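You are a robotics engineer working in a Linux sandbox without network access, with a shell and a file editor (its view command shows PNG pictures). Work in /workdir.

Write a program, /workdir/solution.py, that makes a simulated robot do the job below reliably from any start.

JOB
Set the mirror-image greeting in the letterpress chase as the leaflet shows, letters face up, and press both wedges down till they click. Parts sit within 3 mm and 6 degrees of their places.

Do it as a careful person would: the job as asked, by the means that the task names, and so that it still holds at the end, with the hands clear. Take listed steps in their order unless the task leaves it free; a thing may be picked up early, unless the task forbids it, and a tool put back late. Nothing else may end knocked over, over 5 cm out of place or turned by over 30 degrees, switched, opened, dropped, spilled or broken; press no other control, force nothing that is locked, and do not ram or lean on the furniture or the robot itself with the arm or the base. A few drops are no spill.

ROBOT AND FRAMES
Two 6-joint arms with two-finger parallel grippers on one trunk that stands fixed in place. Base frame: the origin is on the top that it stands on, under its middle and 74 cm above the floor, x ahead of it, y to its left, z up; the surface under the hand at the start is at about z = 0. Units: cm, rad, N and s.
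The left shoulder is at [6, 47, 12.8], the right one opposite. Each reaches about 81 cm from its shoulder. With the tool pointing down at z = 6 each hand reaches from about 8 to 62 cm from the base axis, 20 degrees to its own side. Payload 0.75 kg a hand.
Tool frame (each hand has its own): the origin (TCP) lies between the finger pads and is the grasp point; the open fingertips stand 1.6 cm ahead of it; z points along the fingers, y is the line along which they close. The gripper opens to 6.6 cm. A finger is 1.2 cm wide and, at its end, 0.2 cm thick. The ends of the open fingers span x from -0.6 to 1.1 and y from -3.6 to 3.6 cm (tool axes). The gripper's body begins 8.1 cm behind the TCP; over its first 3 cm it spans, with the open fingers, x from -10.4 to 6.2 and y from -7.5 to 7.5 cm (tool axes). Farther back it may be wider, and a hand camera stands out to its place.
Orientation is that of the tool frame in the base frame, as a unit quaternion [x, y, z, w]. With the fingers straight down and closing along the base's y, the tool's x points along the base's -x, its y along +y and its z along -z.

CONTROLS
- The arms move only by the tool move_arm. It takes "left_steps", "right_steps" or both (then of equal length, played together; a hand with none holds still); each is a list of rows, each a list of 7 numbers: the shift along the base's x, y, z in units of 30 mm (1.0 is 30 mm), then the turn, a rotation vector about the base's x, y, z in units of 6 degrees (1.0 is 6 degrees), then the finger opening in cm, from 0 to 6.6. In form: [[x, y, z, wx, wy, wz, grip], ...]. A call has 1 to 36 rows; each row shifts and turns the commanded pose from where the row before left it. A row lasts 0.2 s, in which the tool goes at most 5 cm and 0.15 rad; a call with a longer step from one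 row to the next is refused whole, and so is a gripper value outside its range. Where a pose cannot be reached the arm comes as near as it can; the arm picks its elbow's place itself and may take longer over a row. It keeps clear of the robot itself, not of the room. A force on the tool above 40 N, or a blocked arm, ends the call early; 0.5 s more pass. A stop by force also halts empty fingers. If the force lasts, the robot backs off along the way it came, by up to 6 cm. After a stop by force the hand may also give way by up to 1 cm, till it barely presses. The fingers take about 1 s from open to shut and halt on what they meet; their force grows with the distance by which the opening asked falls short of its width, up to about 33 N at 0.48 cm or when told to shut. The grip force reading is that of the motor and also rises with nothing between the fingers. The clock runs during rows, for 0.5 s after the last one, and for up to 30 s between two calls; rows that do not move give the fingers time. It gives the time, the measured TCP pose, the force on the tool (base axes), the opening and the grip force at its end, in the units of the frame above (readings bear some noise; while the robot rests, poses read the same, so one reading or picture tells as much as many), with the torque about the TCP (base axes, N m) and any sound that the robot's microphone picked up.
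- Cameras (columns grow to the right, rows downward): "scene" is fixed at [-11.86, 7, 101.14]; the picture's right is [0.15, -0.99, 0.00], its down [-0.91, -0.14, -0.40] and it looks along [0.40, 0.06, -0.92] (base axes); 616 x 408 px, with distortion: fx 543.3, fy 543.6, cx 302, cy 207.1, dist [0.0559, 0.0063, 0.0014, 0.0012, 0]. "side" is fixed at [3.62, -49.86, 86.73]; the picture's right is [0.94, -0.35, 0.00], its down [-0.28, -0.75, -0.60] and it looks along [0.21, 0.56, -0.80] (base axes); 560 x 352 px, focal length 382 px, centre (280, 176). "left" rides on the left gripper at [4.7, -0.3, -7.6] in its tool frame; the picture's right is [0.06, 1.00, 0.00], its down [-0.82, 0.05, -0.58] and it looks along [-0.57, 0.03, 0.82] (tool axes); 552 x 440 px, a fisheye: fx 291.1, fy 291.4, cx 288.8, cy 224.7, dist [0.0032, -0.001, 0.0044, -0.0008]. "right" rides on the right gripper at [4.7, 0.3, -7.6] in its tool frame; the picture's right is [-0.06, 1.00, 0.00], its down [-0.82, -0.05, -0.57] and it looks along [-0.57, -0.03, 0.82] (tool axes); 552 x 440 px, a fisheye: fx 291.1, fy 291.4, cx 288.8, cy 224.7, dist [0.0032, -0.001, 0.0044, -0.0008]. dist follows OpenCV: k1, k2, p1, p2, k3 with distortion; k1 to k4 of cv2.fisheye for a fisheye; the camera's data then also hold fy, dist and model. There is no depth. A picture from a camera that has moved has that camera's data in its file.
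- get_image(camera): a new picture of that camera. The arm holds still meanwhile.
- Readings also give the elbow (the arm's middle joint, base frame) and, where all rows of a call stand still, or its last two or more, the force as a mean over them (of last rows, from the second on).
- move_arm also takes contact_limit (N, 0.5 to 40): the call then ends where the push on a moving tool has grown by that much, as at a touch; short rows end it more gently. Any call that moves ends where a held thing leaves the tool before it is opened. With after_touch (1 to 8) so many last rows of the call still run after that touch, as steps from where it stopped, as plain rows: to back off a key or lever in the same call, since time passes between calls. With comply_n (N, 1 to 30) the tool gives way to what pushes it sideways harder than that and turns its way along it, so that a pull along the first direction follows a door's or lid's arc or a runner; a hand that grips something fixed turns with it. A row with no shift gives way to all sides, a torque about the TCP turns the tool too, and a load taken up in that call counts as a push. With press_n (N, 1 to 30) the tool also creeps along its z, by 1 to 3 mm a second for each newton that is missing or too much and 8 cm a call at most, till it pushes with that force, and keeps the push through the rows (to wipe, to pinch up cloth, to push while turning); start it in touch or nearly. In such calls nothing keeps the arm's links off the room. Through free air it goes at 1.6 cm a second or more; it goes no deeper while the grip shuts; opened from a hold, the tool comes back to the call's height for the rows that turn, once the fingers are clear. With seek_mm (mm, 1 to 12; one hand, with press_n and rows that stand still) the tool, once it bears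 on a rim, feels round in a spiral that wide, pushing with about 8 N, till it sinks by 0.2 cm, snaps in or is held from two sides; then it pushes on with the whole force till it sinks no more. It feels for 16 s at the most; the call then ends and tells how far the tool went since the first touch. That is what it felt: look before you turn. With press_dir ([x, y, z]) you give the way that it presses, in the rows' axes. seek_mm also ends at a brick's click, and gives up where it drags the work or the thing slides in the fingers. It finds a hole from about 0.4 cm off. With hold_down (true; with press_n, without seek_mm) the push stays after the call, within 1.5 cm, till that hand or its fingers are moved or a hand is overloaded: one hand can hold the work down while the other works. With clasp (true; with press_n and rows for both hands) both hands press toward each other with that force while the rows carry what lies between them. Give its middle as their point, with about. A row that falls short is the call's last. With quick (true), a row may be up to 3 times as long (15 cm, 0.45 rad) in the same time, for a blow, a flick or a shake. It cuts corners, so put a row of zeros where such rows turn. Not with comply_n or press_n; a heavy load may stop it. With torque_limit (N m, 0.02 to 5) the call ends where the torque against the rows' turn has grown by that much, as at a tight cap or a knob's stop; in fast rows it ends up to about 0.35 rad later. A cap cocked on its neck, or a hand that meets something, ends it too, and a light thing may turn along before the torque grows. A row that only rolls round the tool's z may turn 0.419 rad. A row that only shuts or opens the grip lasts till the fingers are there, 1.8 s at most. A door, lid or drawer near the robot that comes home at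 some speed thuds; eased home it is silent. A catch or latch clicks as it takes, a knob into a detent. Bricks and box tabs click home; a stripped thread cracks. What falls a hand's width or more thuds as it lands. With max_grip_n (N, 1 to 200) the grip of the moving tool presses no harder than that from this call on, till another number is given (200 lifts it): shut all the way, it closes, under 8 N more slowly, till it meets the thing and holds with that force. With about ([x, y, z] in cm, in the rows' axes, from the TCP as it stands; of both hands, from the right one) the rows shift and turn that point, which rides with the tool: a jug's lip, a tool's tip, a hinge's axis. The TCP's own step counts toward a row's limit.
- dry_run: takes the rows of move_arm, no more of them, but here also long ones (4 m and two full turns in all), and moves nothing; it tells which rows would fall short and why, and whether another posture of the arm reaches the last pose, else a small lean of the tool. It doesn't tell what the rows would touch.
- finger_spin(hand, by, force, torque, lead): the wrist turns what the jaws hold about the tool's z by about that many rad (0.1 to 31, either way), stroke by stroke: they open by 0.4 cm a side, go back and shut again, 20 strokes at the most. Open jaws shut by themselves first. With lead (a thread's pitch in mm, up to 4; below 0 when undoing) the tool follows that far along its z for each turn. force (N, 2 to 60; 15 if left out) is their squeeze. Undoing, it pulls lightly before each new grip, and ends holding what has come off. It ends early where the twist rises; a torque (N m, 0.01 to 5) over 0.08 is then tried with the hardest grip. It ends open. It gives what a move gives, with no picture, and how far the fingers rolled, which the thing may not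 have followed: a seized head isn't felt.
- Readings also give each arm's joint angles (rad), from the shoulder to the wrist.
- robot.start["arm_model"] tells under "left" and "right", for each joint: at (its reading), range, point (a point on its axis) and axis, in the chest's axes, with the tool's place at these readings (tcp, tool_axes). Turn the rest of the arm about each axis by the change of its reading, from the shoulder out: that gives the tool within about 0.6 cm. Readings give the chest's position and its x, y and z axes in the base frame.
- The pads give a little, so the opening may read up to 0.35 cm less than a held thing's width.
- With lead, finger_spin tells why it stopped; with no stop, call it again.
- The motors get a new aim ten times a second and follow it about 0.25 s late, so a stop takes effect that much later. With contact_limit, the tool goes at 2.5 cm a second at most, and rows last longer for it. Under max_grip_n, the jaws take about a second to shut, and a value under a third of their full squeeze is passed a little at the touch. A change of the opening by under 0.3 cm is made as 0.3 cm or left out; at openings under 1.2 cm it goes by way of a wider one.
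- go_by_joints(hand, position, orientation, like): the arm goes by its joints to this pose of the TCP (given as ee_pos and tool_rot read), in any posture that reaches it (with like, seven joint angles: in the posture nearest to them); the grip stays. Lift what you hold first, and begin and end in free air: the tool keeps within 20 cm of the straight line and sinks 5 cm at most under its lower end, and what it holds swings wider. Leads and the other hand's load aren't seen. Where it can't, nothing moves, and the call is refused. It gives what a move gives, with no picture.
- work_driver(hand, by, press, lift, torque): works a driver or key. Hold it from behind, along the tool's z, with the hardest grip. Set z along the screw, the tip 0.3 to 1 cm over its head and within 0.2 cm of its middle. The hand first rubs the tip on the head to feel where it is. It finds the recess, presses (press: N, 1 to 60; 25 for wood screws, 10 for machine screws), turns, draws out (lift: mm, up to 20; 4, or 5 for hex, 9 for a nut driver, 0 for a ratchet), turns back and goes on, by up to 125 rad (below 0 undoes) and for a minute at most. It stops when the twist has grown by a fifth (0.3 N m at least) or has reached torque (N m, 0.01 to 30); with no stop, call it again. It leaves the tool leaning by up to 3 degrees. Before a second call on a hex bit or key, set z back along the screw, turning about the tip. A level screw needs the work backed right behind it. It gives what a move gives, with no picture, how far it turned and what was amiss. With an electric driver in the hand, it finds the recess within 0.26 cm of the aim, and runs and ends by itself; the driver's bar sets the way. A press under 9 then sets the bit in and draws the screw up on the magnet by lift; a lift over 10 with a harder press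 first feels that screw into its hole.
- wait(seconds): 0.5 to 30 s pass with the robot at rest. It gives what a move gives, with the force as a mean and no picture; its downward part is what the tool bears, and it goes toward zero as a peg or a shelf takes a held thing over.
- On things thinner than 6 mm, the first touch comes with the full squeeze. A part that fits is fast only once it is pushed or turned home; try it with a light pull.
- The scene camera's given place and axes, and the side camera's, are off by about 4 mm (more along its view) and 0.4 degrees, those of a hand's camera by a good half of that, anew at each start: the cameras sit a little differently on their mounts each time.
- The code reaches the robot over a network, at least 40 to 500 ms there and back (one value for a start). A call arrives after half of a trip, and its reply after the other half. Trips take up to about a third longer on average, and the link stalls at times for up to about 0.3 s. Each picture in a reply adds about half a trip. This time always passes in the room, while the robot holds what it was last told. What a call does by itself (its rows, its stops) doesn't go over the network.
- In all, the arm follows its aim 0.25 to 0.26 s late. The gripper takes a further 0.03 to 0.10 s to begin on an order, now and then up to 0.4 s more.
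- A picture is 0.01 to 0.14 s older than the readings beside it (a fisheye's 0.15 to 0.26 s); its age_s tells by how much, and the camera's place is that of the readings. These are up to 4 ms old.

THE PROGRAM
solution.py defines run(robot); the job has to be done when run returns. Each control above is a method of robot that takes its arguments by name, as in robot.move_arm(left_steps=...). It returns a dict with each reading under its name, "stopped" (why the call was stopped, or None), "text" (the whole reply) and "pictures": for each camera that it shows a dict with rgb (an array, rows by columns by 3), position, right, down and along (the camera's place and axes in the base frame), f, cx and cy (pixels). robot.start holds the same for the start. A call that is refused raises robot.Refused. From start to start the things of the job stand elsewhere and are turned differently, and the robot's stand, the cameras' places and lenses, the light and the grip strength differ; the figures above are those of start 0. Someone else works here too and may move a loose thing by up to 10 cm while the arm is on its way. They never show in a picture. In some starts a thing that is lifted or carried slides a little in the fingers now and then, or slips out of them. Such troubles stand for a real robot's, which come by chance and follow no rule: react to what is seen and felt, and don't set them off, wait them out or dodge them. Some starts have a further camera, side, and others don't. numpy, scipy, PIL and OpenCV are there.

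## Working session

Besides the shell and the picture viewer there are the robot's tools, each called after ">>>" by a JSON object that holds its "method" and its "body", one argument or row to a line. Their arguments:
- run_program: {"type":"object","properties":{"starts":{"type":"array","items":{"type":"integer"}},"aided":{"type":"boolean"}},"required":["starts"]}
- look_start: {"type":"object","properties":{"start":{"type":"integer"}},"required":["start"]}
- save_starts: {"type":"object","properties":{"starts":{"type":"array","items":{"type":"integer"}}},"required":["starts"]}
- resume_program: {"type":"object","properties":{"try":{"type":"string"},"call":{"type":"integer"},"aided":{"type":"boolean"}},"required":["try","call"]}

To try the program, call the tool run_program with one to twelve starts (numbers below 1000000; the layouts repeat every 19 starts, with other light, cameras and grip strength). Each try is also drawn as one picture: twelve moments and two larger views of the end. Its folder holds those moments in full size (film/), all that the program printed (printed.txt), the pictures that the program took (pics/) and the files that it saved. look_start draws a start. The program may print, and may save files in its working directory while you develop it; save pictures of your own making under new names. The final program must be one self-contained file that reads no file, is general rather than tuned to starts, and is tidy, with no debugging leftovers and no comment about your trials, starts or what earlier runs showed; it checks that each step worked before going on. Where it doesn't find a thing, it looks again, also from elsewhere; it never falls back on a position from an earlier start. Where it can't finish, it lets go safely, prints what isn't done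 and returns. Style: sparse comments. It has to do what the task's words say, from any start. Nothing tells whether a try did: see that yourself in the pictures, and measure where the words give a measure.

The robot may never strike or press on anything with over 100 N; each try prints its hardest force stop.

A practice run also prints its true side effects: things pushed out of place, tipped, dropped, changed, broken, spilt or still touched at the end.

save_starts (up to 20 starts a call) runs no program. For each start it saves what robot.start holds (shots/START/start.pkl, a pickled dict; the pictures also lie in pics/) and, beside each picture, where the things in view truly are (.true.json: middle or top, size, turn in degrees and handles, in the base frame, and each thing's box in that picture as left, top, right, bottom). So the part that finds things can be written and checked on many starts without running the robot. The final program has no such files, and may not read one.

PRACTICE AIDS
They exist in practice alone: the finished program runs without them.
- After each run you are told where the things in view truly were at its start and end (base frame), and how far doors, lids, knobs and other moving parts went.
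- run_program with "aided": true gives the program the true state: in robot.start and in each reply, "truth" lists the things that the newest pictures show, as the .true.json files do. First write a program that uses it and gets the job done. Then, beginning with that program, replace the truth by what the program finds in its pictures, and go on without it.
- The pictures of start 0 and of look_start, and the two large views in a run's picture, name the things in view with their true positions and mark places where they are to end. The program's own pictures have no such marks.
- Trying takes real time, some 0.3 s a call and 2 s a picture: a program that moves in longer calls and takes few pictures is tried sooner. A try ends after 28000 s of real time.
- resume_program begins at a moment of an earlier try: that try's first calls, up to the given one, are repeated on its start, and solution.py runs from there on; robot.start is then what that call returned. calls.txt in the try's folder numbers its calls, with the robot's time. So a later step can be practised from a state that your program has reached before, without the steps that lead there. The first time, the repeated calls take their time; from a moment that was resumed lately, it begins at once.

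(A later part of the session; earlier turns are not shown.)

```bash
cd /workdir && wc -l src/*.py && cat src/head.py && cat src/job.py
```

```text
  247 src/arm.py
  113 src/devtail.py
   22 src/exp_ctl.py
   18 src/exp_ident.py
   42 src/glyphs.py
   17 src/head.py
  439 src/job.py
  138 src/plan.py
  609 src/see.py
  185 src/world.py
 1830 total
"""Set the mirror-image THANK YOU in the letterpress chase and press both wedges home.

Known shapes are fitted to the edges in the hand cameras' pictures. One Kalman filter holds the poses of
all things together with the errors of the arms' readings and camera mounts. Lengths in cm, angles in rad.
"""
import collections
import contextlib
import itertools
import re

import cv2
import numpy as np
from scipy import ndimage
from scipy.spatial import ConvexHull
from scipy.spatial.transform import Rotation

# Block width, and the outline of its face in units of 0.1 mm.


# ---------------------------------------------------------------- the job

LEANS = span(24, 8) * DEG
MAX_LEAN = 31 * DEG
GRIP_DEPTH = 0.7
PUSH_GAP = 0.65
WAYS = {"along": -X, "up": Y}


def layout():
    """Each part's pose in the chase, in the leaflet's order, packed into the corner where the first line begins."""
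    places, (left, y) = {}, (-INNER[0], INNER[1])
    for line, bar in zip(LINES, BARS):
        x = left
        for name in line:
            width = GLYPHS[name][0]
            places[name] = pose((x + width / 2, y - BLOCK_DEPTH / 2, BED))
            x += width
        y -= BLOCK_DEPTH + BAR_SIDE
        places[bar] = pose((left + BARS[bar] / 2, y + BAR_SIDE / 2, BED))
    x = left + BARS["first long bar"] + BAR_SIDE
    places["short bar"] = pose((x - BAR_SIDE / 2, INNER[1] - BARS["short bar"] / 2, BED), Z * np.pi / 2)
    places["long wedge"] = pose(((LUGS[0][1][0] + LUGS[1][0][0]) / 2, (y - INNER[1]) / 2, BED))
    places["short wedge"] = pose(((x + INNER[0]) / 2, (LUGS[2][1][1] + LUGS[3][0][1]) / 2, BED), Z * np.pi / 2)
    return places


PLACES = layout()


def homes(part):
    return np.array([PLACES[part.name] @ pose(w=Z * a) for a in np.arange(0, 6, part.period)])


def offset(part, T):
    """Shift and turn of a pose in the chase from the part's place."""
    return min((difference(T, home) for home in homes(part)), key=lambda d: norm(d[3:]))


def lag(part, way):
    """How far a part in the chase has yet to go in one way."""
    off = offset(part, part.T)
    return 1.2 * abs(off[5]) - off[:3] @ WAYS[way]


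def grips(part, any_way):
    """Tool poses in the part's frame: closing across its y, and if allowed its x, off its middle or askew."""
    short = part.size[0] < 5
    turns = range(4) if any_way and short else (0, 2)
    spots = span(part.size[0] / 2 - 1.4, 1.5) if any_way and not short else [0]
    tilts = span(18, 18) * DEG if any_way and not short else [0]
    return np.array([pose((x, 0, part.size[2] - GRIP_DEPTH), X * tilt) @ tool_at((0, 0, 0), k * np.pi / 2, lean)
                     for x in spots for tilt in tilts for k in turns for lean in LEANS])


def gripped_width(part, grip):
    return part.size[np.abs(grip[..., :3, 1]).argmax(-1)]


def lean_of(T):
    return np.arccos(np.clip(-T[..., 2, 2], -1, 1))


class Job(Scout):
    def __init__(self, robot):
        super().__init__(robot)
        self.order = [self.parts[name] for name in PLACES]
        self.clicked, self.failed, self.tries = set(), [], collections.Counter()

    def run(self):
        for arm in self.arms:
            self.find_fingers(arm, View(self.robot.start["pictures"][arm.side]))
            arm.anchor()
        self.overview()
        for arm in self.arms[::-1]:
            self.calibrate(arm)
        self.find(self.order)
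        self.map_room(self.picture("scene"))
        self.finish()

    def finish(self):
        for _ in range(100):
            doubtful = [part for part in self.in_chase() if part.missed >= 3]
            todo = [part for part in self.order if not self.in_form(part)]
            loose = [self.parts[name] for name in WEDGES if name not in self.clicked]
            if doubtful:
                self.confirm(doubtful[0])
            elif todo:
                self.set(todo[0])
            elif not loose:
                return self.inspect(self.chase.T[:3, 3], self.chase)
            elif not self.pack(0.2 if self.tries[self.parts["short bar"], "up"] else -1):
                self.press(loose[0])
        raise Stuck("too many steps went wrong")

    def in_form(self, part):
        """True if pushing is all that the part needs."""
        if part not in self.in_chase():
            return False
        off = np.abs(offset(part, part.T))
        return off[:2].max() < (0.5 if part.name in WEDGES else 1.9) and off[2] < 0.4 and norm(off[3:]) < 14 * DEG

    def undone(self):
        def sits(part):
            return self.in_form(part) and norm(offset(part, part.T)[:2]) < 0.4 and abs(offset(part, part.T)[5]) < 6 * DEG

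        return ([f"the {name} is not in its place" for name in PLACES if not sits(self.parts[name])]
                + [f"the {name} has not clicked" for name in WEDGES if name not in self.clicked])

    def leave(self):
        """Let go of what is held and take both hands out of the way."""
        for arm in sorted(self.arms, key=lambda a: a in self.parked):
            with contextlib.suppress(Stuck, self.robot.Refused):
                if self.holds(arm):
                    self.abandon(arm)
            with contextlib.suppress(self.robot.Refused):
                if self.holds(arm):
                    arm.go(shifted(arm.T, -Z * arm.held.world()[2, 3]), contact_limit=10)
                    arm.set_grip(OPEN)
                self.park(arm)

    def set(self, part):
        """One step towards the part's place: pack the form, take out what is jammed or too early, or put the part in."""
        self.find([part])
        slack = 0.15 if part.name in WEDGES else 0.25 if part.name in list(BARS)[1:] else 0.45
        if self.pack(slack):
            return
        placed = [p for p in self.order if p in self.in_chase() and p is not part]
        jammed = [p for p in placed if p.name not in WEDGES and max(lag(p, way) for way in WAYS) > slack + 0.35]
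        early = [p for p in placed if self.order.index(p) > self.order.index(part)]
        if not jammed + early:
            self.move(part, True)
            if part in self.in_chase() and not self.seen(part):
                self.confirm(part)
        elif self.clicked:
            raise Stuck("the form is locked with a part out of place")
        elif not self.tries["check"]:
            self.tries["check"] += 1
            self.confirm((jammed + [part])[0])
        else:
            self.move(placed[-1], False)

    def confirm(self, part):
        wanted = (self.chase, part) if part.parent is self.chase else (part,)
        for height, roll in ((9, None), (8, 1.5), (12, -1)):
            self.inspect(part.world()[:3, 3], *wanted, height=height, roll=roll)
            if self.seen(part):
                return
        self.lose(part)

    # ---- choosing how

    def grip_costs(self, arm, T, options):
        """Cost of holding a part at each of the poses T in each of the ways."""
        tools = T[..., None, :, :] @ options
        cost = np.maximum(self.cost(arm, tools), self.cost(arm, raised(tools, TRAVEL))) + 6 * lean_of(options) ** 2
        for other, tool in self.failed:
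            near = (norm(tip_of(tools) - tip_of(tool)) < 2) & (norm(norm(tools[..., :3, :3] - tool[:3, :3])) < 0.3)
            cost += 15 * near * (other is arm)
        return cost

    def crowding(self, part, options, spread=2.0):
        tools = part.world() @ options @ TIP
        reach = gripped_width(part, options)[:, None] / 2
        fingers = np.array([tools[:, :3, 3] + s * (reach + out + 0.42 * up) * tools[:, :3, 1] + side * tools[:, :3, 0]
                            - up * tools[:, :3, 2] for s, out, up, side in grid((1, -1), (0.2, spread / 2), (0, 1), (-0.6, 0.6))])
        gap = np.min([b.clearance(fingers).min(0) for b in self.bodies() if b is not part], axis=0)
        return 40 * np.clip(0.1 - gap, 0, 1)

    def free_poses(self, part):
        points = grid(np.arange(15, 50, 3), np.arange(-24, 28, 3), [0])
        room = np.min([b.distance(points) for b in self.bodies() if b is not part]
                      + [norm(points - s) - 2 for s in self.spots] + [-self.intrusion(points) - 2], axis=0)
        points = points[room > min(part.size[:2].max() / 2 + 2.8, room.max() - 0.5)]
        return np.array([pose(p, Z * a) for p in points for a in np.arange(0, 360, 30) * DEG])

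    def plans(self, part, inward):
        """Ways to take the part to its place, or else to a spot on the table from where that is easier."""
        straight, any_way, places = grips(part, False), grips(part, True), homes(part)
        plans, into = [], {}
        for arm in self.arms:
            into[arm] = self.grip_costs(arm, self.chase.T @ places, straight)
            total = into[arm] + self.grip_costs(arm, part.world(), straight) + self.crowding(part, straight)
            plans += [(c + (arm in self.parked), arm, straight[j], self.chase, places[i])
                      for (i, j), c in np.ndenumerate(total) if inward]
        if min(map(first, plans), default=np.inf) > 8:
            stops = self.free_poses(part)
            onward = np.min([(self.grip_costs(a, stops, straight) + into[a].min(0)).min(1) for a in self.arms], 0)
            awkward = self.crowding(part, any_way) + 7 + 0.7 * np.abs(tip_of(any_way)[:, 0]) + 14 * np.abs(any_way[:, 2, 1])
            for arm in self.arms:
                taking = self.grip_costs(arm, part.world(), any_way) + awkward
                for j in taking.argsort()[:16]:
                    total = taking[j] + self.grip_costs(arm, stops, any_way[j:j + 1])[:, 0] + onward
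                    plans.append((total.min(), arm, any_way[j], None, stops[total.argmin()]))
        return sorted(plans, key=first)

    def move(self, part, inward):
        for _ in range(12):
            cost, arm, grip, parent, goal = self.plans(part, inward)[0]
            ends = part.world() @ grip, (parent.T @ goal if parent else goal) @ grip
            self.make_way(arm)
            beyond = [end for end in ends if not arm.can_follow([raised(end, TRAVEL), end])]
            if not beyond:
                break
            self.failed += [(arm, end) for end in beyond]
        if beyond or cost > 1e3:
            raise Stuck("cannot reach the " + part.name)
        if self.pick(arm, part, grip):
            self.tries.clear()
            done = self.insert(arm, part, goal) if parent else self.put_down(arm, part, goal)
            if not done and self.holds(arm):
                self.failed.append((arm, ends[1]))
                self.abandon(arm)

    # ---- handling

    def pick(self, arm, part, grip):
        width, planned = gripped_width(part, grip), part.world()
        spread = min((2.0, 1.4, 0.9), key=lambda s: self.crowding(part, grip[None], s)[0])
        reached = self.travel(arm, raised(planned @ grip, TRAVEL), width + spread)
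        for height, tolerance in ((planned[2, 3] + part.size[2] + 1.0, spread / 6), (0, 0.15)):
            if not self.look(arm, part):
                self.confirm(part)
                return False
            change = difference(part.world(), planned)
            if norm(change[:3]) > 2 or norm(change[3:]) > 0.25:
                return False
            if not (reached and arm.settle(raised(part.world() @ grip, height), tolerance)):
                self.failed.append((arm, planned @ grip))
                return False
        arm.set_grip(0)
        if not -0.45 < arm.width - width < 0.2:
            self.failed.append((arm, planned @ grip))
            arm.set_grip(width + spread)
            return False
        held = inv(arm.T) @ part.world()
        across = np.abs(held[1, :3]).argmax()
        held[:3, :3] = rot(np.cross(held[:3, across], Y) * np.sign(held[1, across])) @ held[:3, :3]
        held[1, 3] = 0
        part.reset(arm.tool, held, IN_HAND)
        arm.held = part
        arm.go(raised(arm.T, TRAVEL), pace=1.5)
        return self.holds(arm) and (self.look(arm, part) or True)

    def holds(self, arm):
        """False once the part has slipped out; it is then to be looked for below."""
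        part = arm.held
        if part and arm.width < part.size.min() - 0.5:
            arm.held = None
            self.lose(part)
        return arm.held is not None

    def carrier(self, arm, goal):
        """The tool pose that puts the held part at goal, or, if that has swivelled far, at a slant there."""
        tool = goal @ inv(arm.held.T)
        upright = unit(np.cross(Z, tool[:3, 2])) * max(lean_of(tool) - MAX_LEAN, 0)
        return pose(tip_of(tool), upright) @ shifted(tool, -tip_of(tool))

    def bring(self, arm, goal, tolerance):
        return self.holds(arm) and arm.settle(self.carrier(arm, goal), tolerance) and self.holds(arm)

    def release(self, arm, parent, spread):
        part = arm.held
        T = inv(parent.T) @ part.world() if parent else part.world()
        arm.relax()
        arm.set_grip(arm.width + spread)
        arm.held = None
        rest = BED + 0.12 * (part.name in WEDGES) if parent else 0
        part.reset(parent, pose((*T[:2, 3], rest), Z * yaw_of(T)), level(0.15, 3))
        arm.go(raised(arm.T, TRAVEL), pace=1.2)
        self.look(arm, part)
        return True

    def put_down(self, arm, part, goal):
        if not (self.travel(arm, raised(self.carrier(arm, goal), TRAVEL)) and self.holds(arm)):
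            return False
        self.look(arm, part)
        return self.bring(arm, shifted(goal, Z), 0.4) and self.bring(arm, goal, 0.15) and self.release(arm, None, 2)

    def abandon(self, arm):
        """Put the held part down wherever there is room."""
        part = arm.held
        stops = self.free_poses(part)
        costs = self.grip_costs(arm, np.array([self.carrier(arm, T) for T in stops]), np.eye(4)[None])[:, 0]
        for i in costs.argsort()[::7][:5]:
            if not self.holds(arm) or self.put_down(arm, part, stops[i]):
                return
        raise Stuck("could not put down the " + part.name)

    def insert(self, arm, part, home):
        """Lower the part a little way off its place, and slide it up against what is there already."""
        def at(x, y, z):
            return self.chase.T @ shifted(home, (x, y, z))

        def off():
            return offset(part, inv(self.chase.T) @ part.world())

        for _ in range(4):
            aside, snug, lift = self.approach(part)
            goal, hover = at(*aside, 0), 2.1 if part.name in WEDGES else 2.7
            tolerance = 0.2 if part.name in GLYPHS else 0.15 if part.name in BARS else 0.1
            if not (self.travel(arm, raised(self.carrier(arm, goal), TRAVEL)) and self.holds(arm)):
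                return False
            if not self.look(arm, self.chase, part) or norm((at(*aside, 0) - goal)[:3, 3]) > 2:
                continue
            if lean_of(goal @ inv(part.T)) > MAX_LEAN:
                return False
            if not (self.bring(arm, at(*aside, hover), 0.35) and self.look(arm, part)):
                continue
            aside, snug, lift = self.approach(part)
            if not self.bring(arm, at(*aside, hover), tolerance):
                continue
            if part.name in WEDGES:
                for x, y in ((0, 0), (0, -0.3), (0, 0.3), (0.3, 0), (-0.3, 0), (0, 0)):
                    if self.holds(arm) and off()[2] > lift + 0.25:
                        arm.go(self.carrier(arm, at(x, y, lift - 0.15)), pace=1, touching=True)
            elif self.bring(arm, at(*aside, lift), 0.2):
                for _ in range(2):
                    if self.holds(arm) and np.abs(off()[:2] - snug).max() > 0.2:
                        arm.go(self.carrier(arm, at(*snug, lift)), pace=1.2, touching=True)
            self.jostle(part)
            if self.holds(arm):
                self.look(arm, part)
                if apply(inv(self.chase.T) @ part.world(), part.corners[::2])[:, 2].max() < LUG_TOP + 0.1:
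                    return self.release(arm, self.chase, 0.7 if part.name in BARS else 1.3)
        return False

    def approach(self, part):
        """Where, from its place, the held part goes down, where it slides to, and how far above the bed."""
        x, y = (np.clip(max([0] + [lag(p, way) for p in self.in_chase() if self.in_form(p)]), 0, 0.45) for way in WAYS)
        tips = apply(inv(part.T), BLADE[:2])[:, 2].min()
        lift = max((RIM if part.name in LINES[0] else BED + BAR_SIDE) + 0.45 - BED - tips, 0.15)
        if part.name in GLYPHS:
            return (0.42 + x, -0.4 - y), (-0.08, 0.06), min(lift, 0.75)
        if part.name in WEDGES:
            return (0, 0), (0, 0), 0.5
        if part.name == "short bar":
            return (1.0 + min(x, 0.18), -0.45), (1.0 + min(x, 0.18), 0.08), 0.15
        return (0.45, -1.0 - min(y, 0.18)), (-0.08, -1.0 - min(y, 0.18)), 0.15

    def jostle(self, part):
        """Allow for what a push in the chase may shift."""
        self.chase.loosen(level(0.1, 0.5))
        for other in self.in_chase():
            other.loosen(level(0.15, 0.7) if other.name in BARS else level(0.07, 1))
        if part.parent is not self.chase:
            part.loosen(np.array(IN_HAND) / 2)

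    def pusher(self, tip, yaws):
        """The hand and the pose for putting the shut fingertips at a point."""
        options = np.array([tool_at(tip, yaw, lean) for yaw in yaws for lean in LEANS])
        costs = [self.grip_costs(arm, np.eye(4), options) + (arm in self.parked) for arm in self.arms]
        i, j = np.unravel_index(np.argmin(costs), np.shape(costs))
        return self.arms[i], options[j]

    def behind(self, part, T, way, gap):
        """The point for the fingertips, a gap behind the part at the pose T in the chase."""
        half = np.abs(PLACES[part.name][:3, :3] @ part.size) @ np.abs(WAYS[way]) / 2
        return apply(self.chase.T, [*(T[:3, 3] - WAYS[way] * (half + gap))[:2], BED + part.size[2] - 0.7])

    def can_shove(self, part, way):
        blade = [a * (0.12 + 0.42 * up) * WAYS[way] + b * np.cross(Z, WAYS[way]) + (up - 0.1) * Z
                 for a, b, up in grid((1, -1), (0.65, 0, -0.65), (0, 0.35, 0.7))]
        points = self.behind(part, part.T, way, PUSH_GAP) + blade @ self.chase.T[:3, :3].T
        clear = all(body.clearance(points).min() > 0 for body in self.bodies() if body is not part)
        return clear and self.in_form(part) and part.name not in WEDGES and self.tries[part, way] < 3

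    def pack(self, slack):
        """Push home the part that lags most and can be got at. False if none lags by more than slack."""
        lags = [(lag(part, way), part, way) for part in self.in_chase() for way in WAYS if self.can_shove(part, way)]
        most, part, way = max(lags, default=(0, None, None), key=first)
        if most > slack:
            self.tries[part, way] += 1
            self.shove(part, way)
        return most > slack

    def shove(self, part, way):
        """Push the part along an axis of the chase with the flat of the shut fingers until it is home."""
        def at(T, gap):
            return shifted(tool, self.behind(part, T, way, gap) - tip_of(tool))

        direction = WAYS[way]
        yaw = yaw_of(self.chase.T) + np.arctan2(-direction[0], direction[1])
        arm, tool = self.pusher(self.behind(part, part.T, way, PUSH_GAP), (yaw, yaw + np.pi))
        self.travel(arm, raised(tool, TRAVEL - 1), 0)
        if not self.look(arm, self.chase) or norm(tip_of(at(part.T, PUSH_GAP)) - tip_of(tool)) > 2:
            return self.confirm(part)
        if not (arm.settle(raised(at(part.T, PUSH_GAP), 3.7), 0.2) and arm.settle(at(part.T, PUSH_GAP), 0.15)):
            self.failed.append((arm, tool))
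            return self.confirm(part)
        home = shifted(part.T, direction * (direction @ (PLACES[part.name] - part.T)[:3, 3]))
        for _ in range(3):
            arm.go(at(home, 0.12), pace=0.5, touching=True)
            short = direction @ self.chase.T[:3, :3].T @ (self.behind(part, home, way, 0.3) - tip_of(arm.T))
            if short < -0.05:
                break
        part.reset(self.chase, shifted(home, -direction * max(short, 0)), level(0.15, 1.5))
        self.jostle(part)
        arm.go(at(home, 0.6), pace=1.2, touching=True)
        arm.go(raised(at(home, 0.6), TRAVEL), pace=1.5)
        arm.set_grip(OPEN)
        if not self.look(arm, part):
            self.confirm(part)

    def press(self, part):
        def top():
            return apply(part.world(), Z * part.size[2])

        self.tries[part, "press"] += 1
        if self.tries[part, "press"] > 3:
            raise Stuck(f"the {part.name} does not go down")
        arm, tool = self.pusher(top(), yaw_of(part.world()) + np.arange(4) * np.pi / 2)
        self.travel(arm, raised(tool, TRAVEL), 0)
        clicks = arm.clicks
        if self.look(arm, self.chase) and arm.settle(shifted(tool, top() - tip_of(tool) + Z * 0.5), 0.2):
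            for force in (16, 30):
                if arm.clicks == clicks:
                    arm.send([], 10, press_n=force, press_dir=[0, 0, -1])
        arm.go(raised(arm.T, TRAVEL), pace=1.2)
        if arm.clicks > clicks:
            self.clicked.add(part.name)
            part.T = shifted(part.T, Z * (BED - part.T[2, 3]))
        else:
            self.failed.append((arm, tool))
            self.confirm(part)


def run(robot):
    job = Job(robot)
    try:
        job.run()
    except (Stuck, robot.Refused) as why:
        print("Stopped:", why)
    finally:
        job.leave()
    undone = job.undone()
    print("Not done: " + "; ".join(undone) if undone else "Done: the form is set and both wedges have clicked.")
```

```bash
cd /workdir && cat src/arm.py src/plan.py
```

```text
# ---------------------------------------------------------------- the arms

MOVING_JOINTS = [0, 1, 3, 4, 5, 6]
JOINT_ERRORS = np.array([1.0, 0.8, 0.8, 2.5, 2.5, 3.5]) * DEG
JOINT_FRICTION = np.array([2.3, 12, 6.5, 1.3, 2.5, 2.2]) * 1e-3
PLAY = np.array([0.08, 0.08, 0.08, 0.3 * DEG, 0.3 * DEG, 0.3 * DEG])
MOUNT_ERRORS = np.array([0.25, 0.2, 0.35, 0.25 * DEG, 0.25 * DEG, 0.25 * DEG])
TIP = pose((0.44, 0, 1.56))
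OPEN = 6.6
ROW_UNITS = np.array([3, 3, 3, 6 * DEG, 6 * DEG, 6 * DEG])


def tool_at(tip, yaw, lean=0.0):
    """Tool pose with the fingertips at tip, closing along the y of yaw, and leant about that line."""
    return pose(tip, Z * yaw) @ pose(w=Y * (np.pi + lean)) @ inv(TIP)


def tip_of(T):
    return (T @ TIP)[..., :3, 3]


def closing_yaw(T):
    return np.arctan2(-T[..., 0, 1], T[..., 1, 1])


def shifted(T, by):
    return pose(by) @ T


def raised(T, height):
    """The tool pose T with its fingertips no lower than height."""
    T = np.array(T)
    T[..., 2, 3] += np.maximum(height - tip_of(T)[..., 2], 0)
    return T


def difference(a, b):
    return np.r_[a[:3, 3] - b[:3, 3], rotvec(a[:3, :3] @ b[:3, :3].T)]


def read_pose(reply, side):
    T = pose(reply[side + "_ee_pos"])
    T[:3, :3] = Rotation.from_quat(reply[side + "_tool_rot"]).as_matrix()
    return T


class Joints(Frame):
    """The tool where the readings put it once each joint's constant error is added."""

    def __init__(self, flt, parent, start, side):
        model = start["arm_model"][side]
        chest = from_axes(start["chest position"], np.transpose(start["chest axes"]))
        self.home = np.array(model["at"])[MOVING_JOINTS]
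        self.pivots = apply(chest, model["point"])[MOVING_JOINTS]
        self.axes = unit(np.array(model["axis"]) @ chest[:3, :3].T)[MOVING_JOINTS]
        self.rest = chest @ from_axes(model["tcp"], np.transpose(model["tool_axes"]))
        self.error, self.q, self.reading = np.zeros(6), self.home, self.rest
        super().__init__(flt, parent, self.rest, JOINT_ERRORS)

    def forward(self, q):
        T, screws = np.eye(4), []
        for pivot, axis, angle in zip(self.pivots, self.axes, q - self.home):
            screws.append(np.r_[np.cross(apply(T, pivot), T[:3, :3] @ axis), T[:3, :3] @ axis])
            turn = pose(w=axis * angle)
            turn[:3, 3] = pivot - turn[:3, :3] @ pivot
            T = T @ turn
        return T @ self.rest, np.array(screws).T

    def solve(self, goal, q, tilt=20, free=1.0):
        weight = np.array([1, 1, 1, tilt, tilt, 20])
        for _ in range(30):
            T, J = self.forward(q)
            miss = difference(goal, T) * weight
            if norm(miss) < 1e-3:
                break
            J[:3] += np.cross(J[3:].T, T[:3, 3]).T
            J *= weight[:, None] * free
            step = np.linalg.solve(J.T @ J + 0.3 * np.eye(6), J.T @ miss)
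            q = q + step / max(1, np.abs(step).max() / 0.4)
        return q

    def nudge(self, step):
        self.error = self.error + step
        self.T = self.forward(self.q + self.error)[0] @ inv(self.forward(self.q)[0]) @ self.reading

    def own_twist(self):
        return self.forward(self.q + self.error)[1]


class Arm:
    def __init__(self, robot, flt, side):
        self.robot, self.side = robot, side
        self.base = Frame(flt, sd=[0.4, 0.4, 0.4, 0.002, 0.002, 0.002])
        self.joints = Joints(flt, self.base, robot.start, side)
        self.tool = Frame(flt, self.joints, sd=PLAY)
        self.command = read_pose(robot.start, side)
        self.mount = inv(self.command) @ camera_pose(robot.start["pictures"][side])
        self.camera = Frame(flt, self.tool, self.mount, MOUNT_ERRORS)
        self.fingers = Fingers(flt, self.tool)
        self.shoulder, elbow, _, wrist = self.joints.pivots[1:5]
        self.links = norm(elbow - self.shoulder), norm(wrist - elbow), norm(self.joints.rest[:3, 3] - wrist)
        self.outward = np.sign(self.shoulder[1])
        self.grip, self.held, self.sag, self.clicks = OPEN, None, np.zeros(6), 0
        self.take(robot.start)

    def take(self, reply):
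        self.reply, self.width = reply, reply[self.side + "_grip_width"]
        self.clicks += bool(re.search("heard:.*(snap|click)", reply.get("text", "")))
        self.locate(read_pose(reply, self.side), np.array(reply[self.side + "_joint angles"])[MOVING_JOINTS])

    def locate(self, reading, q):
        joints = self.joints
        q = joints.solve(reading, q)
        keep = np.exp(-norm(q - joints.q) / 0.25)
        self.tool.loosen(PLAY * np.sqrt(1 - keep ** 2), keep)
        self.tool.T = pose(self.tool.T[:3, 3] * keep, rotvec(self.tool.T) * keep)
        joints.q, joints.reading = q, reading
        joints.nudge(0)

    @property
    def T(self):
        return self.tool.world()

    def wrist(self, T):
        return T[..., :3, 3] - self.links[2] * T[..., :3, 2] - self.shoulder

    def heading(self, T):
        wrist = self.wrist(T)
        return np.arctan2(wrist[..., 1], wrist[..., 0])

    def roll(self, T):
        return wrap(closing_yaw(T) - self.heading(T))

    def strain(self, T):
        """Cost of poses: stretched out, rolled far, or with the elbow swung out beside the robot."""
        upper, fore, _ = self.links
        wrist, roll = self.wrist(T), np.abs(self.roll(T))
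        flat, d = norm(wrist[..., :2]), norm(wrist)
        bend = np.arccos(np.clip((upper ** 2 + d ** 2 - fore ** 2) / (2 * upper * d), -1, 1))
        elbow = upper * np.cos(np.arctan2(wrist[..., 2], flat) + bend) * wrist[..., 1] / flat * self.outward
        cost = 0.15 * np.maximum(d - 53, 0) ** 2 + 6 * np.maximum(elbow - 1.2, 0) ** 2 + 0.1 * roll
        cost += np.maximum(roll / DEG - 150, 0) ** 2 / 50
        return cost + 1e3 * ((d < 14) | (d > upper + fore - 1.5) | (roll > 167 * DEG))

    def angles_for(self, T):
        """The joint readings at which the tool is truly at T."""
        joints = self.joints
        q = joints.q.copy()
        q[0] -= self.outward * (self.heading(T) - self.heading(joints.reading))
        q[5] += self.outward * (self.roll(T) - self.roll(joints.reading))
        return joints.solve(inv(self.base.T) @ T @ inv(self.tool.T), q) - joints.error

    def path(self, a, b, count=None, pace=4.0):
        """Poses along the straight line from a to b, rolling the way that the wrist can."""
        yaws = [self.heading(T) + self.roll(T) for T in (a, b)]
        rests = [rot(-Z * yaw) @ T[:3, :3] for yaw, T in zip(yaws, (a, b))]
        tilt, turn, shift = rotvec(rests[1] @ rests[0].T), yaws[1] - yaws[0], b[:3, 3] - a[:3, 3]
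        count = count or int(max(norm(shift) / pace, (abs(turn) + norm(tilt)) / 0.14)) + 1
        poses = np.array([pose(a[:3, 3] + shift * s, Z * (yaws[0] + turn * s)) @ pose(w=tilt * s)
                          for s in np.linspace(0, 1, count + 1)])
        poses[:, :3, :3] = poses[:, :3, :3] @ rests[0]
        return poses

    def rows(self, poses):
        return [[*map(float, difference(b, a) / ROW_UNITS), self.grip] for a, b in zip(poses, poses[1:])]

    def can_follow(self, poses):
        goals = [self.command] + [self.joints.forward(self.angles_for(T))[0] for T in poses]
        rows = [row for a, b in zip(goals, goals[1:]) for row in self.rows(self.path(a, b, 3))]
        try:
            return "would fall short" not in self.robot.dry_run(**{self.side + "_steps": rows})["text"]
        except self.robot.Refused:
            return True

    def anchor(self):
        """Command the pose that is read, so that the steps from here on add up to known aims."""
        names = "_ee_pos", "_tool_rot", "_joint angles"
        position, orientation, like = ([float(x) for x in self.reply[self.side + name]] for name in names)
        self.command = read_pose(self.reply, self.side)
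        with contextlib.suppress(self.robot.Refused):
            self.take(self.robot.go_by_joints(hand=self.side, position=position, orientation=orientation, like=like))

    def send(self, aims, rest=1, **options):
        """Pass through the aims, each given as joint angles. True unless the move was cut short."""
        rows = []
        for q in aims:
            start, self.command = self.command, self.joints.forward(q)[0]
            rows += self.rows(self.path(start, self.command, pace=4.8))
        rows += [[0.0] * 6 + [self.grip]] * rest
        for i in range(0, len(rows), 36):
            self.take(self.robot.move_arm(**{self.side + "_steps": rows[i:i + 36]}, **options))
            done = not self.reply["stopped"] and "out of reach" not in self.reply["text"]
            if not done or "press_n" in options:
                self.anchor()
                break
        return done

    def go(self, T, grip=None, pace=3.5, touching=False, **options):
        """One straight move to T, allowing for the joints' sag and friction."""
        self.grip = self.grip if grip is None else float(np.clip(grip, 0, OPEN))
        joints = self.joints
        start, goal = joints.q, self.angles_for(T)
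        end = joints.forward(goal)[0]
        if abs(goal - start)[1] < 0.004 and abs(goal - start).max() < 0.03:
            end = joints.forward(joints.solve(end, start, 3, np.arange(6) != 1))[0]
        angles = [start]
        for step in self.path(joints.reading, end, pace=pace)[1:]:
            angles.append(joints.solve(step, angles[-1]))
        ways = np.clip(np.diff(angles, axis=0) / 1e-3, -1, 1)
        aims = angles + self.sag + JOINT_FRICTION * np.r_[ways[:1], ways]
        done = self.send(aims[int(len(aims) < 3):], **options)
        if done and not touching:
            lag, moved = aims[-1] - joints.q, joints.q - start
            sliding = (moved * ways[-1] > 1e-3) & (np.abs(ways[-1]) == 1)
            sag = np.where(sliding, lag - JOINT_FRICTION * ways[-1], lag + np.clip(self.sag - lag, -JOINT_FRICTION, JOINT_FRICTION))
            self.sag = self.sag + (sag - self.sag) * (0.9 if norm(moved) > 0.2 else 0.6)
        return done

    def miss(self, T):
        off = np.abs(difference(T @ TIP, self.T @ TIP))
        return max(norm(off[:2]), off[2] / 1.5, 5 * norm(off[3:]))

    def excess(self, T):
        return tip_of(self.T)[2] - tip_of(T)[2]

    def settle(self, T, tolerance):
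        """Repeat the move until the fingertips are within tolerance of where T puts them; false if kept from it."""
        sag = self.sag
        for blocked in (0.9, 0.5, 0.5):
            if self.miss(T) > tolerance and not self.go(T, pace=1.3) or self.excess(T) > blocked:
                break
        else:
            if self.miss(T) < tolerance + 0.25:
                return True
        self.sag = sag
        self.relax()
        return False

    def relax(self):
        """Aim where the arm is, so that it no longer pushes."""
        self.send([self.joints.q + self.sag])

    def set_grip(self, width):
        self.grip = float(np.clip(width, 0, OPEN))
        self.send([], 1 + int(abs(width - self.width) / 1.6))


# ---------------------------------------------------------------- finding things and getting about

ROOM = np.arange(-20.0, 90), np.arange(-80.0, 80)
HAND = np.array([[-10.4, 3, -8.1], [-10.4, -3, -8.1], [-12.5, 0, -12], [6.2, 3, -8.1], [6.2, -3, -8.1],
                 [2, 7.5, -8.1], [2, -7.5, -8.1], [-4, 7.5, -8.1], [-4, -7.5, -8.1], [0, 0, 1.6]])
TRAVEL = 6.2


class Stuck(Exception):
    pass


class Scout(World):
    """Moves the hands about clear of the room, and looks for things."""

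    def __init__(self, robot):
        super().__init__(robot)
        self.room = np.full([len(axis) for axis in ROOM], -20, np.float32)
        self.clutter, self.parked = np.zeros(self.room.shape, bool), set()

    def intrusion(self, points):
        """How far the points lie within what stands round the free part of the table."""
        return sample(self.room, points[..., 1::-1] - [ROOM[1][0], ROOM[0][0]])

    def cost(self, arm, T):
        hand = HAND @ np.swapaxes(T[..., :3, :3], -1, -2) + T[..., None, :3, 3]
        return arm.strain(T) + 1.1 * np.maximum(self.intrusion(hand).max(-1) + 1.5, 0) ** 2

    def make_way(self, arm):
        for other in self.arms:
            if other is not arm and other not in self.parked:
                self.park(other)

    def travel(self, arm, goal, grip=None):
        self.make_way(arm)
        return self.fly(arm, goal, grip)

    def fly(self, arm, goal, grip):
        """Lift, then go to goal; round by a point in the open if the straight way is tight."""
        self.parked.discard(arm)
        height = min(TRAVEL, tip_of(goal)[2])
        if tip_of(arm.T)[2] < height - 0.8:
            arm.go(raised(arm.T, height), pace=2)
        start, direct = arm.T, arm.path(arm.T, goal, 8)
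        bearable = self.cost(arm, direct[[0, -1]]).max() + 1.5
        ways = [(self.cost(arm, direct).max(), [goal])]
        if ways[0][0] > bearable:
            for T, (x, y) in itertools.product(direct[::2], grid([22, 30, 38], arm.outward * np.array([2, 14, 26]))):
                via = shifted(T, [x - T[0, 3], y - T[1, 3], 0])
                worst = self.cost(arm, np.r_[arm.path(start, via, 5), arm.path(via, goal, 5)]).max()
                ways.append((max(worst, bearable) + 0.01 * norm(via[:3, 3] - T[:3, 3]), [via, goal]))
        return all(arm.go(T, grip) for T in min(ways, key=first)[1])

    def park(self, arm):
        tip = (31, 40, 19) if arm.outward > 0 else (23, -33, 25)
        self.fly(arm, tool_at(tip, -arm.outward * 20 * DEG), OPEN)
        self.parked.add(arm)

    def viewpoint(self, arm, point, height, roll=None):
        """The cost and the pose of a good view of a point."""
        back = unit((arm.shoulder - point) * [1, 1, 0])
        poses = np.array([tool_at([*(point + back * d)[:2], height], yaw, lean) for d in range(-8, 21, 4)
                          for yaw in np.arange(0, 360, 20) * DEG for lean in span(20, 20) * DEG])
        cameras = poses @ arm.mount
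        ray = np.einsum("nji,nj->ni", cameras[:, :3, :3], point - cameras[:, :3, 3])
        aside = ray[:, :2] / np.maximum(ray[:, 2:], 1) - [0, -0.35]
        turn = arm.roll(poses) - (arm.roll(arm.T) if roll is None else roll)
        cost = self.cost(arm, poses) + norm(aside * [2.5, 7]) ** 2 + 0.15 * norm(ray)
        cost += np.abs(turn) * (0.3 if roll is None else 3) + 8 * (1 + poses[:, 2, 2])
        return cost.min(), poses[cost.argmin()]

    def inspect(self, point, *wanted, height=12, arm=None, roll=None):
        views = [(*self.viewpoint(a, point, height, roll), a) for a in ([arm] if arm else self.arms)]
        cost, T, arm = min(views, key=lambda v: v[0] + 4 * (v[2] in self.parked))
        if cost > 60:
            return False
        self.travel(arm, T, None if arm.held else OPEN)
        return self.look(arm, *wanted)

    def overview(self):
        """Clear the scene camera's view; note the chase, the loose things and what stands round them."""
        for arm in self.arms:
            self.park(arm)
        view = self.picture("scene")
        depth = np.full(view.light.shape, 1e3, np.float32)
        score, T = view.search(self.chase, pose((32, 3, 0)), flat_steps(28, 1.3, np.arange(0, 180, 10) * DEG), depth)
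        score, T = view.search(self.chase, T, flat_steps(1.2, 0.3, span(9, 1.5) * DEG), depth)
        if not self.chase.known or self.chase.distance(T[:3, 3]) > -4:
            self.chase.reset(None, T, level(1.2, 2.5))
            self.chase.known, self.lug_votes = True, 0.0
        for view in (view, View(self.robot.start["pictures"]["scene"])):
            self.map_room(view)
            for outline, _, _ in view.blobs(view.render([self.chase])[1]):
                self.note(view.ground(outline.mean(0), 1.2))

    def map_room(self, view):
        """Large patches that are neither table nor robot are things to keep clear of."""
        cells = grid(*ROOM, [0]).reshape(*self.room.shape, 3)
        uv = view.project(cells)
        vivid = np.hypot(view.warmth - 0.2, 2 * view.hue) > 0.33
        odd = sample(np.maximum(view.looks[STEEL], vivid), uv) > 0.5
        self.clutter |= odd & view.inside(uv) & (cells[..., 0] > 8)
        self.clutter &= np.min([body.distance(cells) for body in self.bodies()], axis=0) > 2
        patches = ndimage.binary_opening(self.clutter, disc(2))
        large = ndimage.binary_opening(ndimage.binary_closing(patches, disc(2)), disc(4))
        fringe = ndimage.binary_opening(ndimage.binary_closing(self.clutter, disc(1)), disc(2))
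        large = ndimage.binary_dilation(large, disc(1), iterations=12, mask=fringe | large)
        blocked = large | ndimage.binary_closing(large, disc(4)) | (norm(cells) < 3.5)
        self.room = np.float32(ndimage.distance_transform_edt(blocked) - ndimage.distance_transform_edt(~blocked))

    def calibrate(self, arm):
        for height, roll in ((17, 0), (14, 80), (12, -60)):
            self.inspect(self.chase.T[:3, 3], self.chase, height=height, arm=arm, roll=roll * DEG * arm.outward)
        self.map_room(self.picture("scene"))

    def find(self, parts):
        """Look at the unexplained spots, then all over the table, until the parts are known."""
        sweep = [p for p in grid(np.arange(16, 56, 16), np.arange(-24, 46, 16), [1.2]) if self.intrusion(p) < 0]
        for height, roll, further in ((11, None, []), (16, None, sweep), (8, 1.5, []), (13, -1, sweep)):
            visited = []
            while not all(p.known for p in parts):
                active = min(self.arms, key=lambda a: a in self.parked)
                spots = [s for s in self.spots + further if self.intrusion(s) < 2 and all(norm(s - v) > 2 for v in visited)]
                if not spots or len(visited) > 30:
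                    break
                visited.append(min(spots, key=lambda s: norm(s - tip_of(active.T)) + 100 * (s[1] * active.outward < -6)))
                self.inspect(visited[-1], height=height, roll=roll)
            else:
                return
            # What is missing may have been taken for something like it.
            missing = {p.material for p in parts if not p.known}
            for part in self.parts.values():
                if further and part.known and part.parent is None and part.material in missing:
                    self.lose(part)
            self.overview()
        raise Stuck("could not find: " + ", ".join(p.name for p in parts if not p.known))
```

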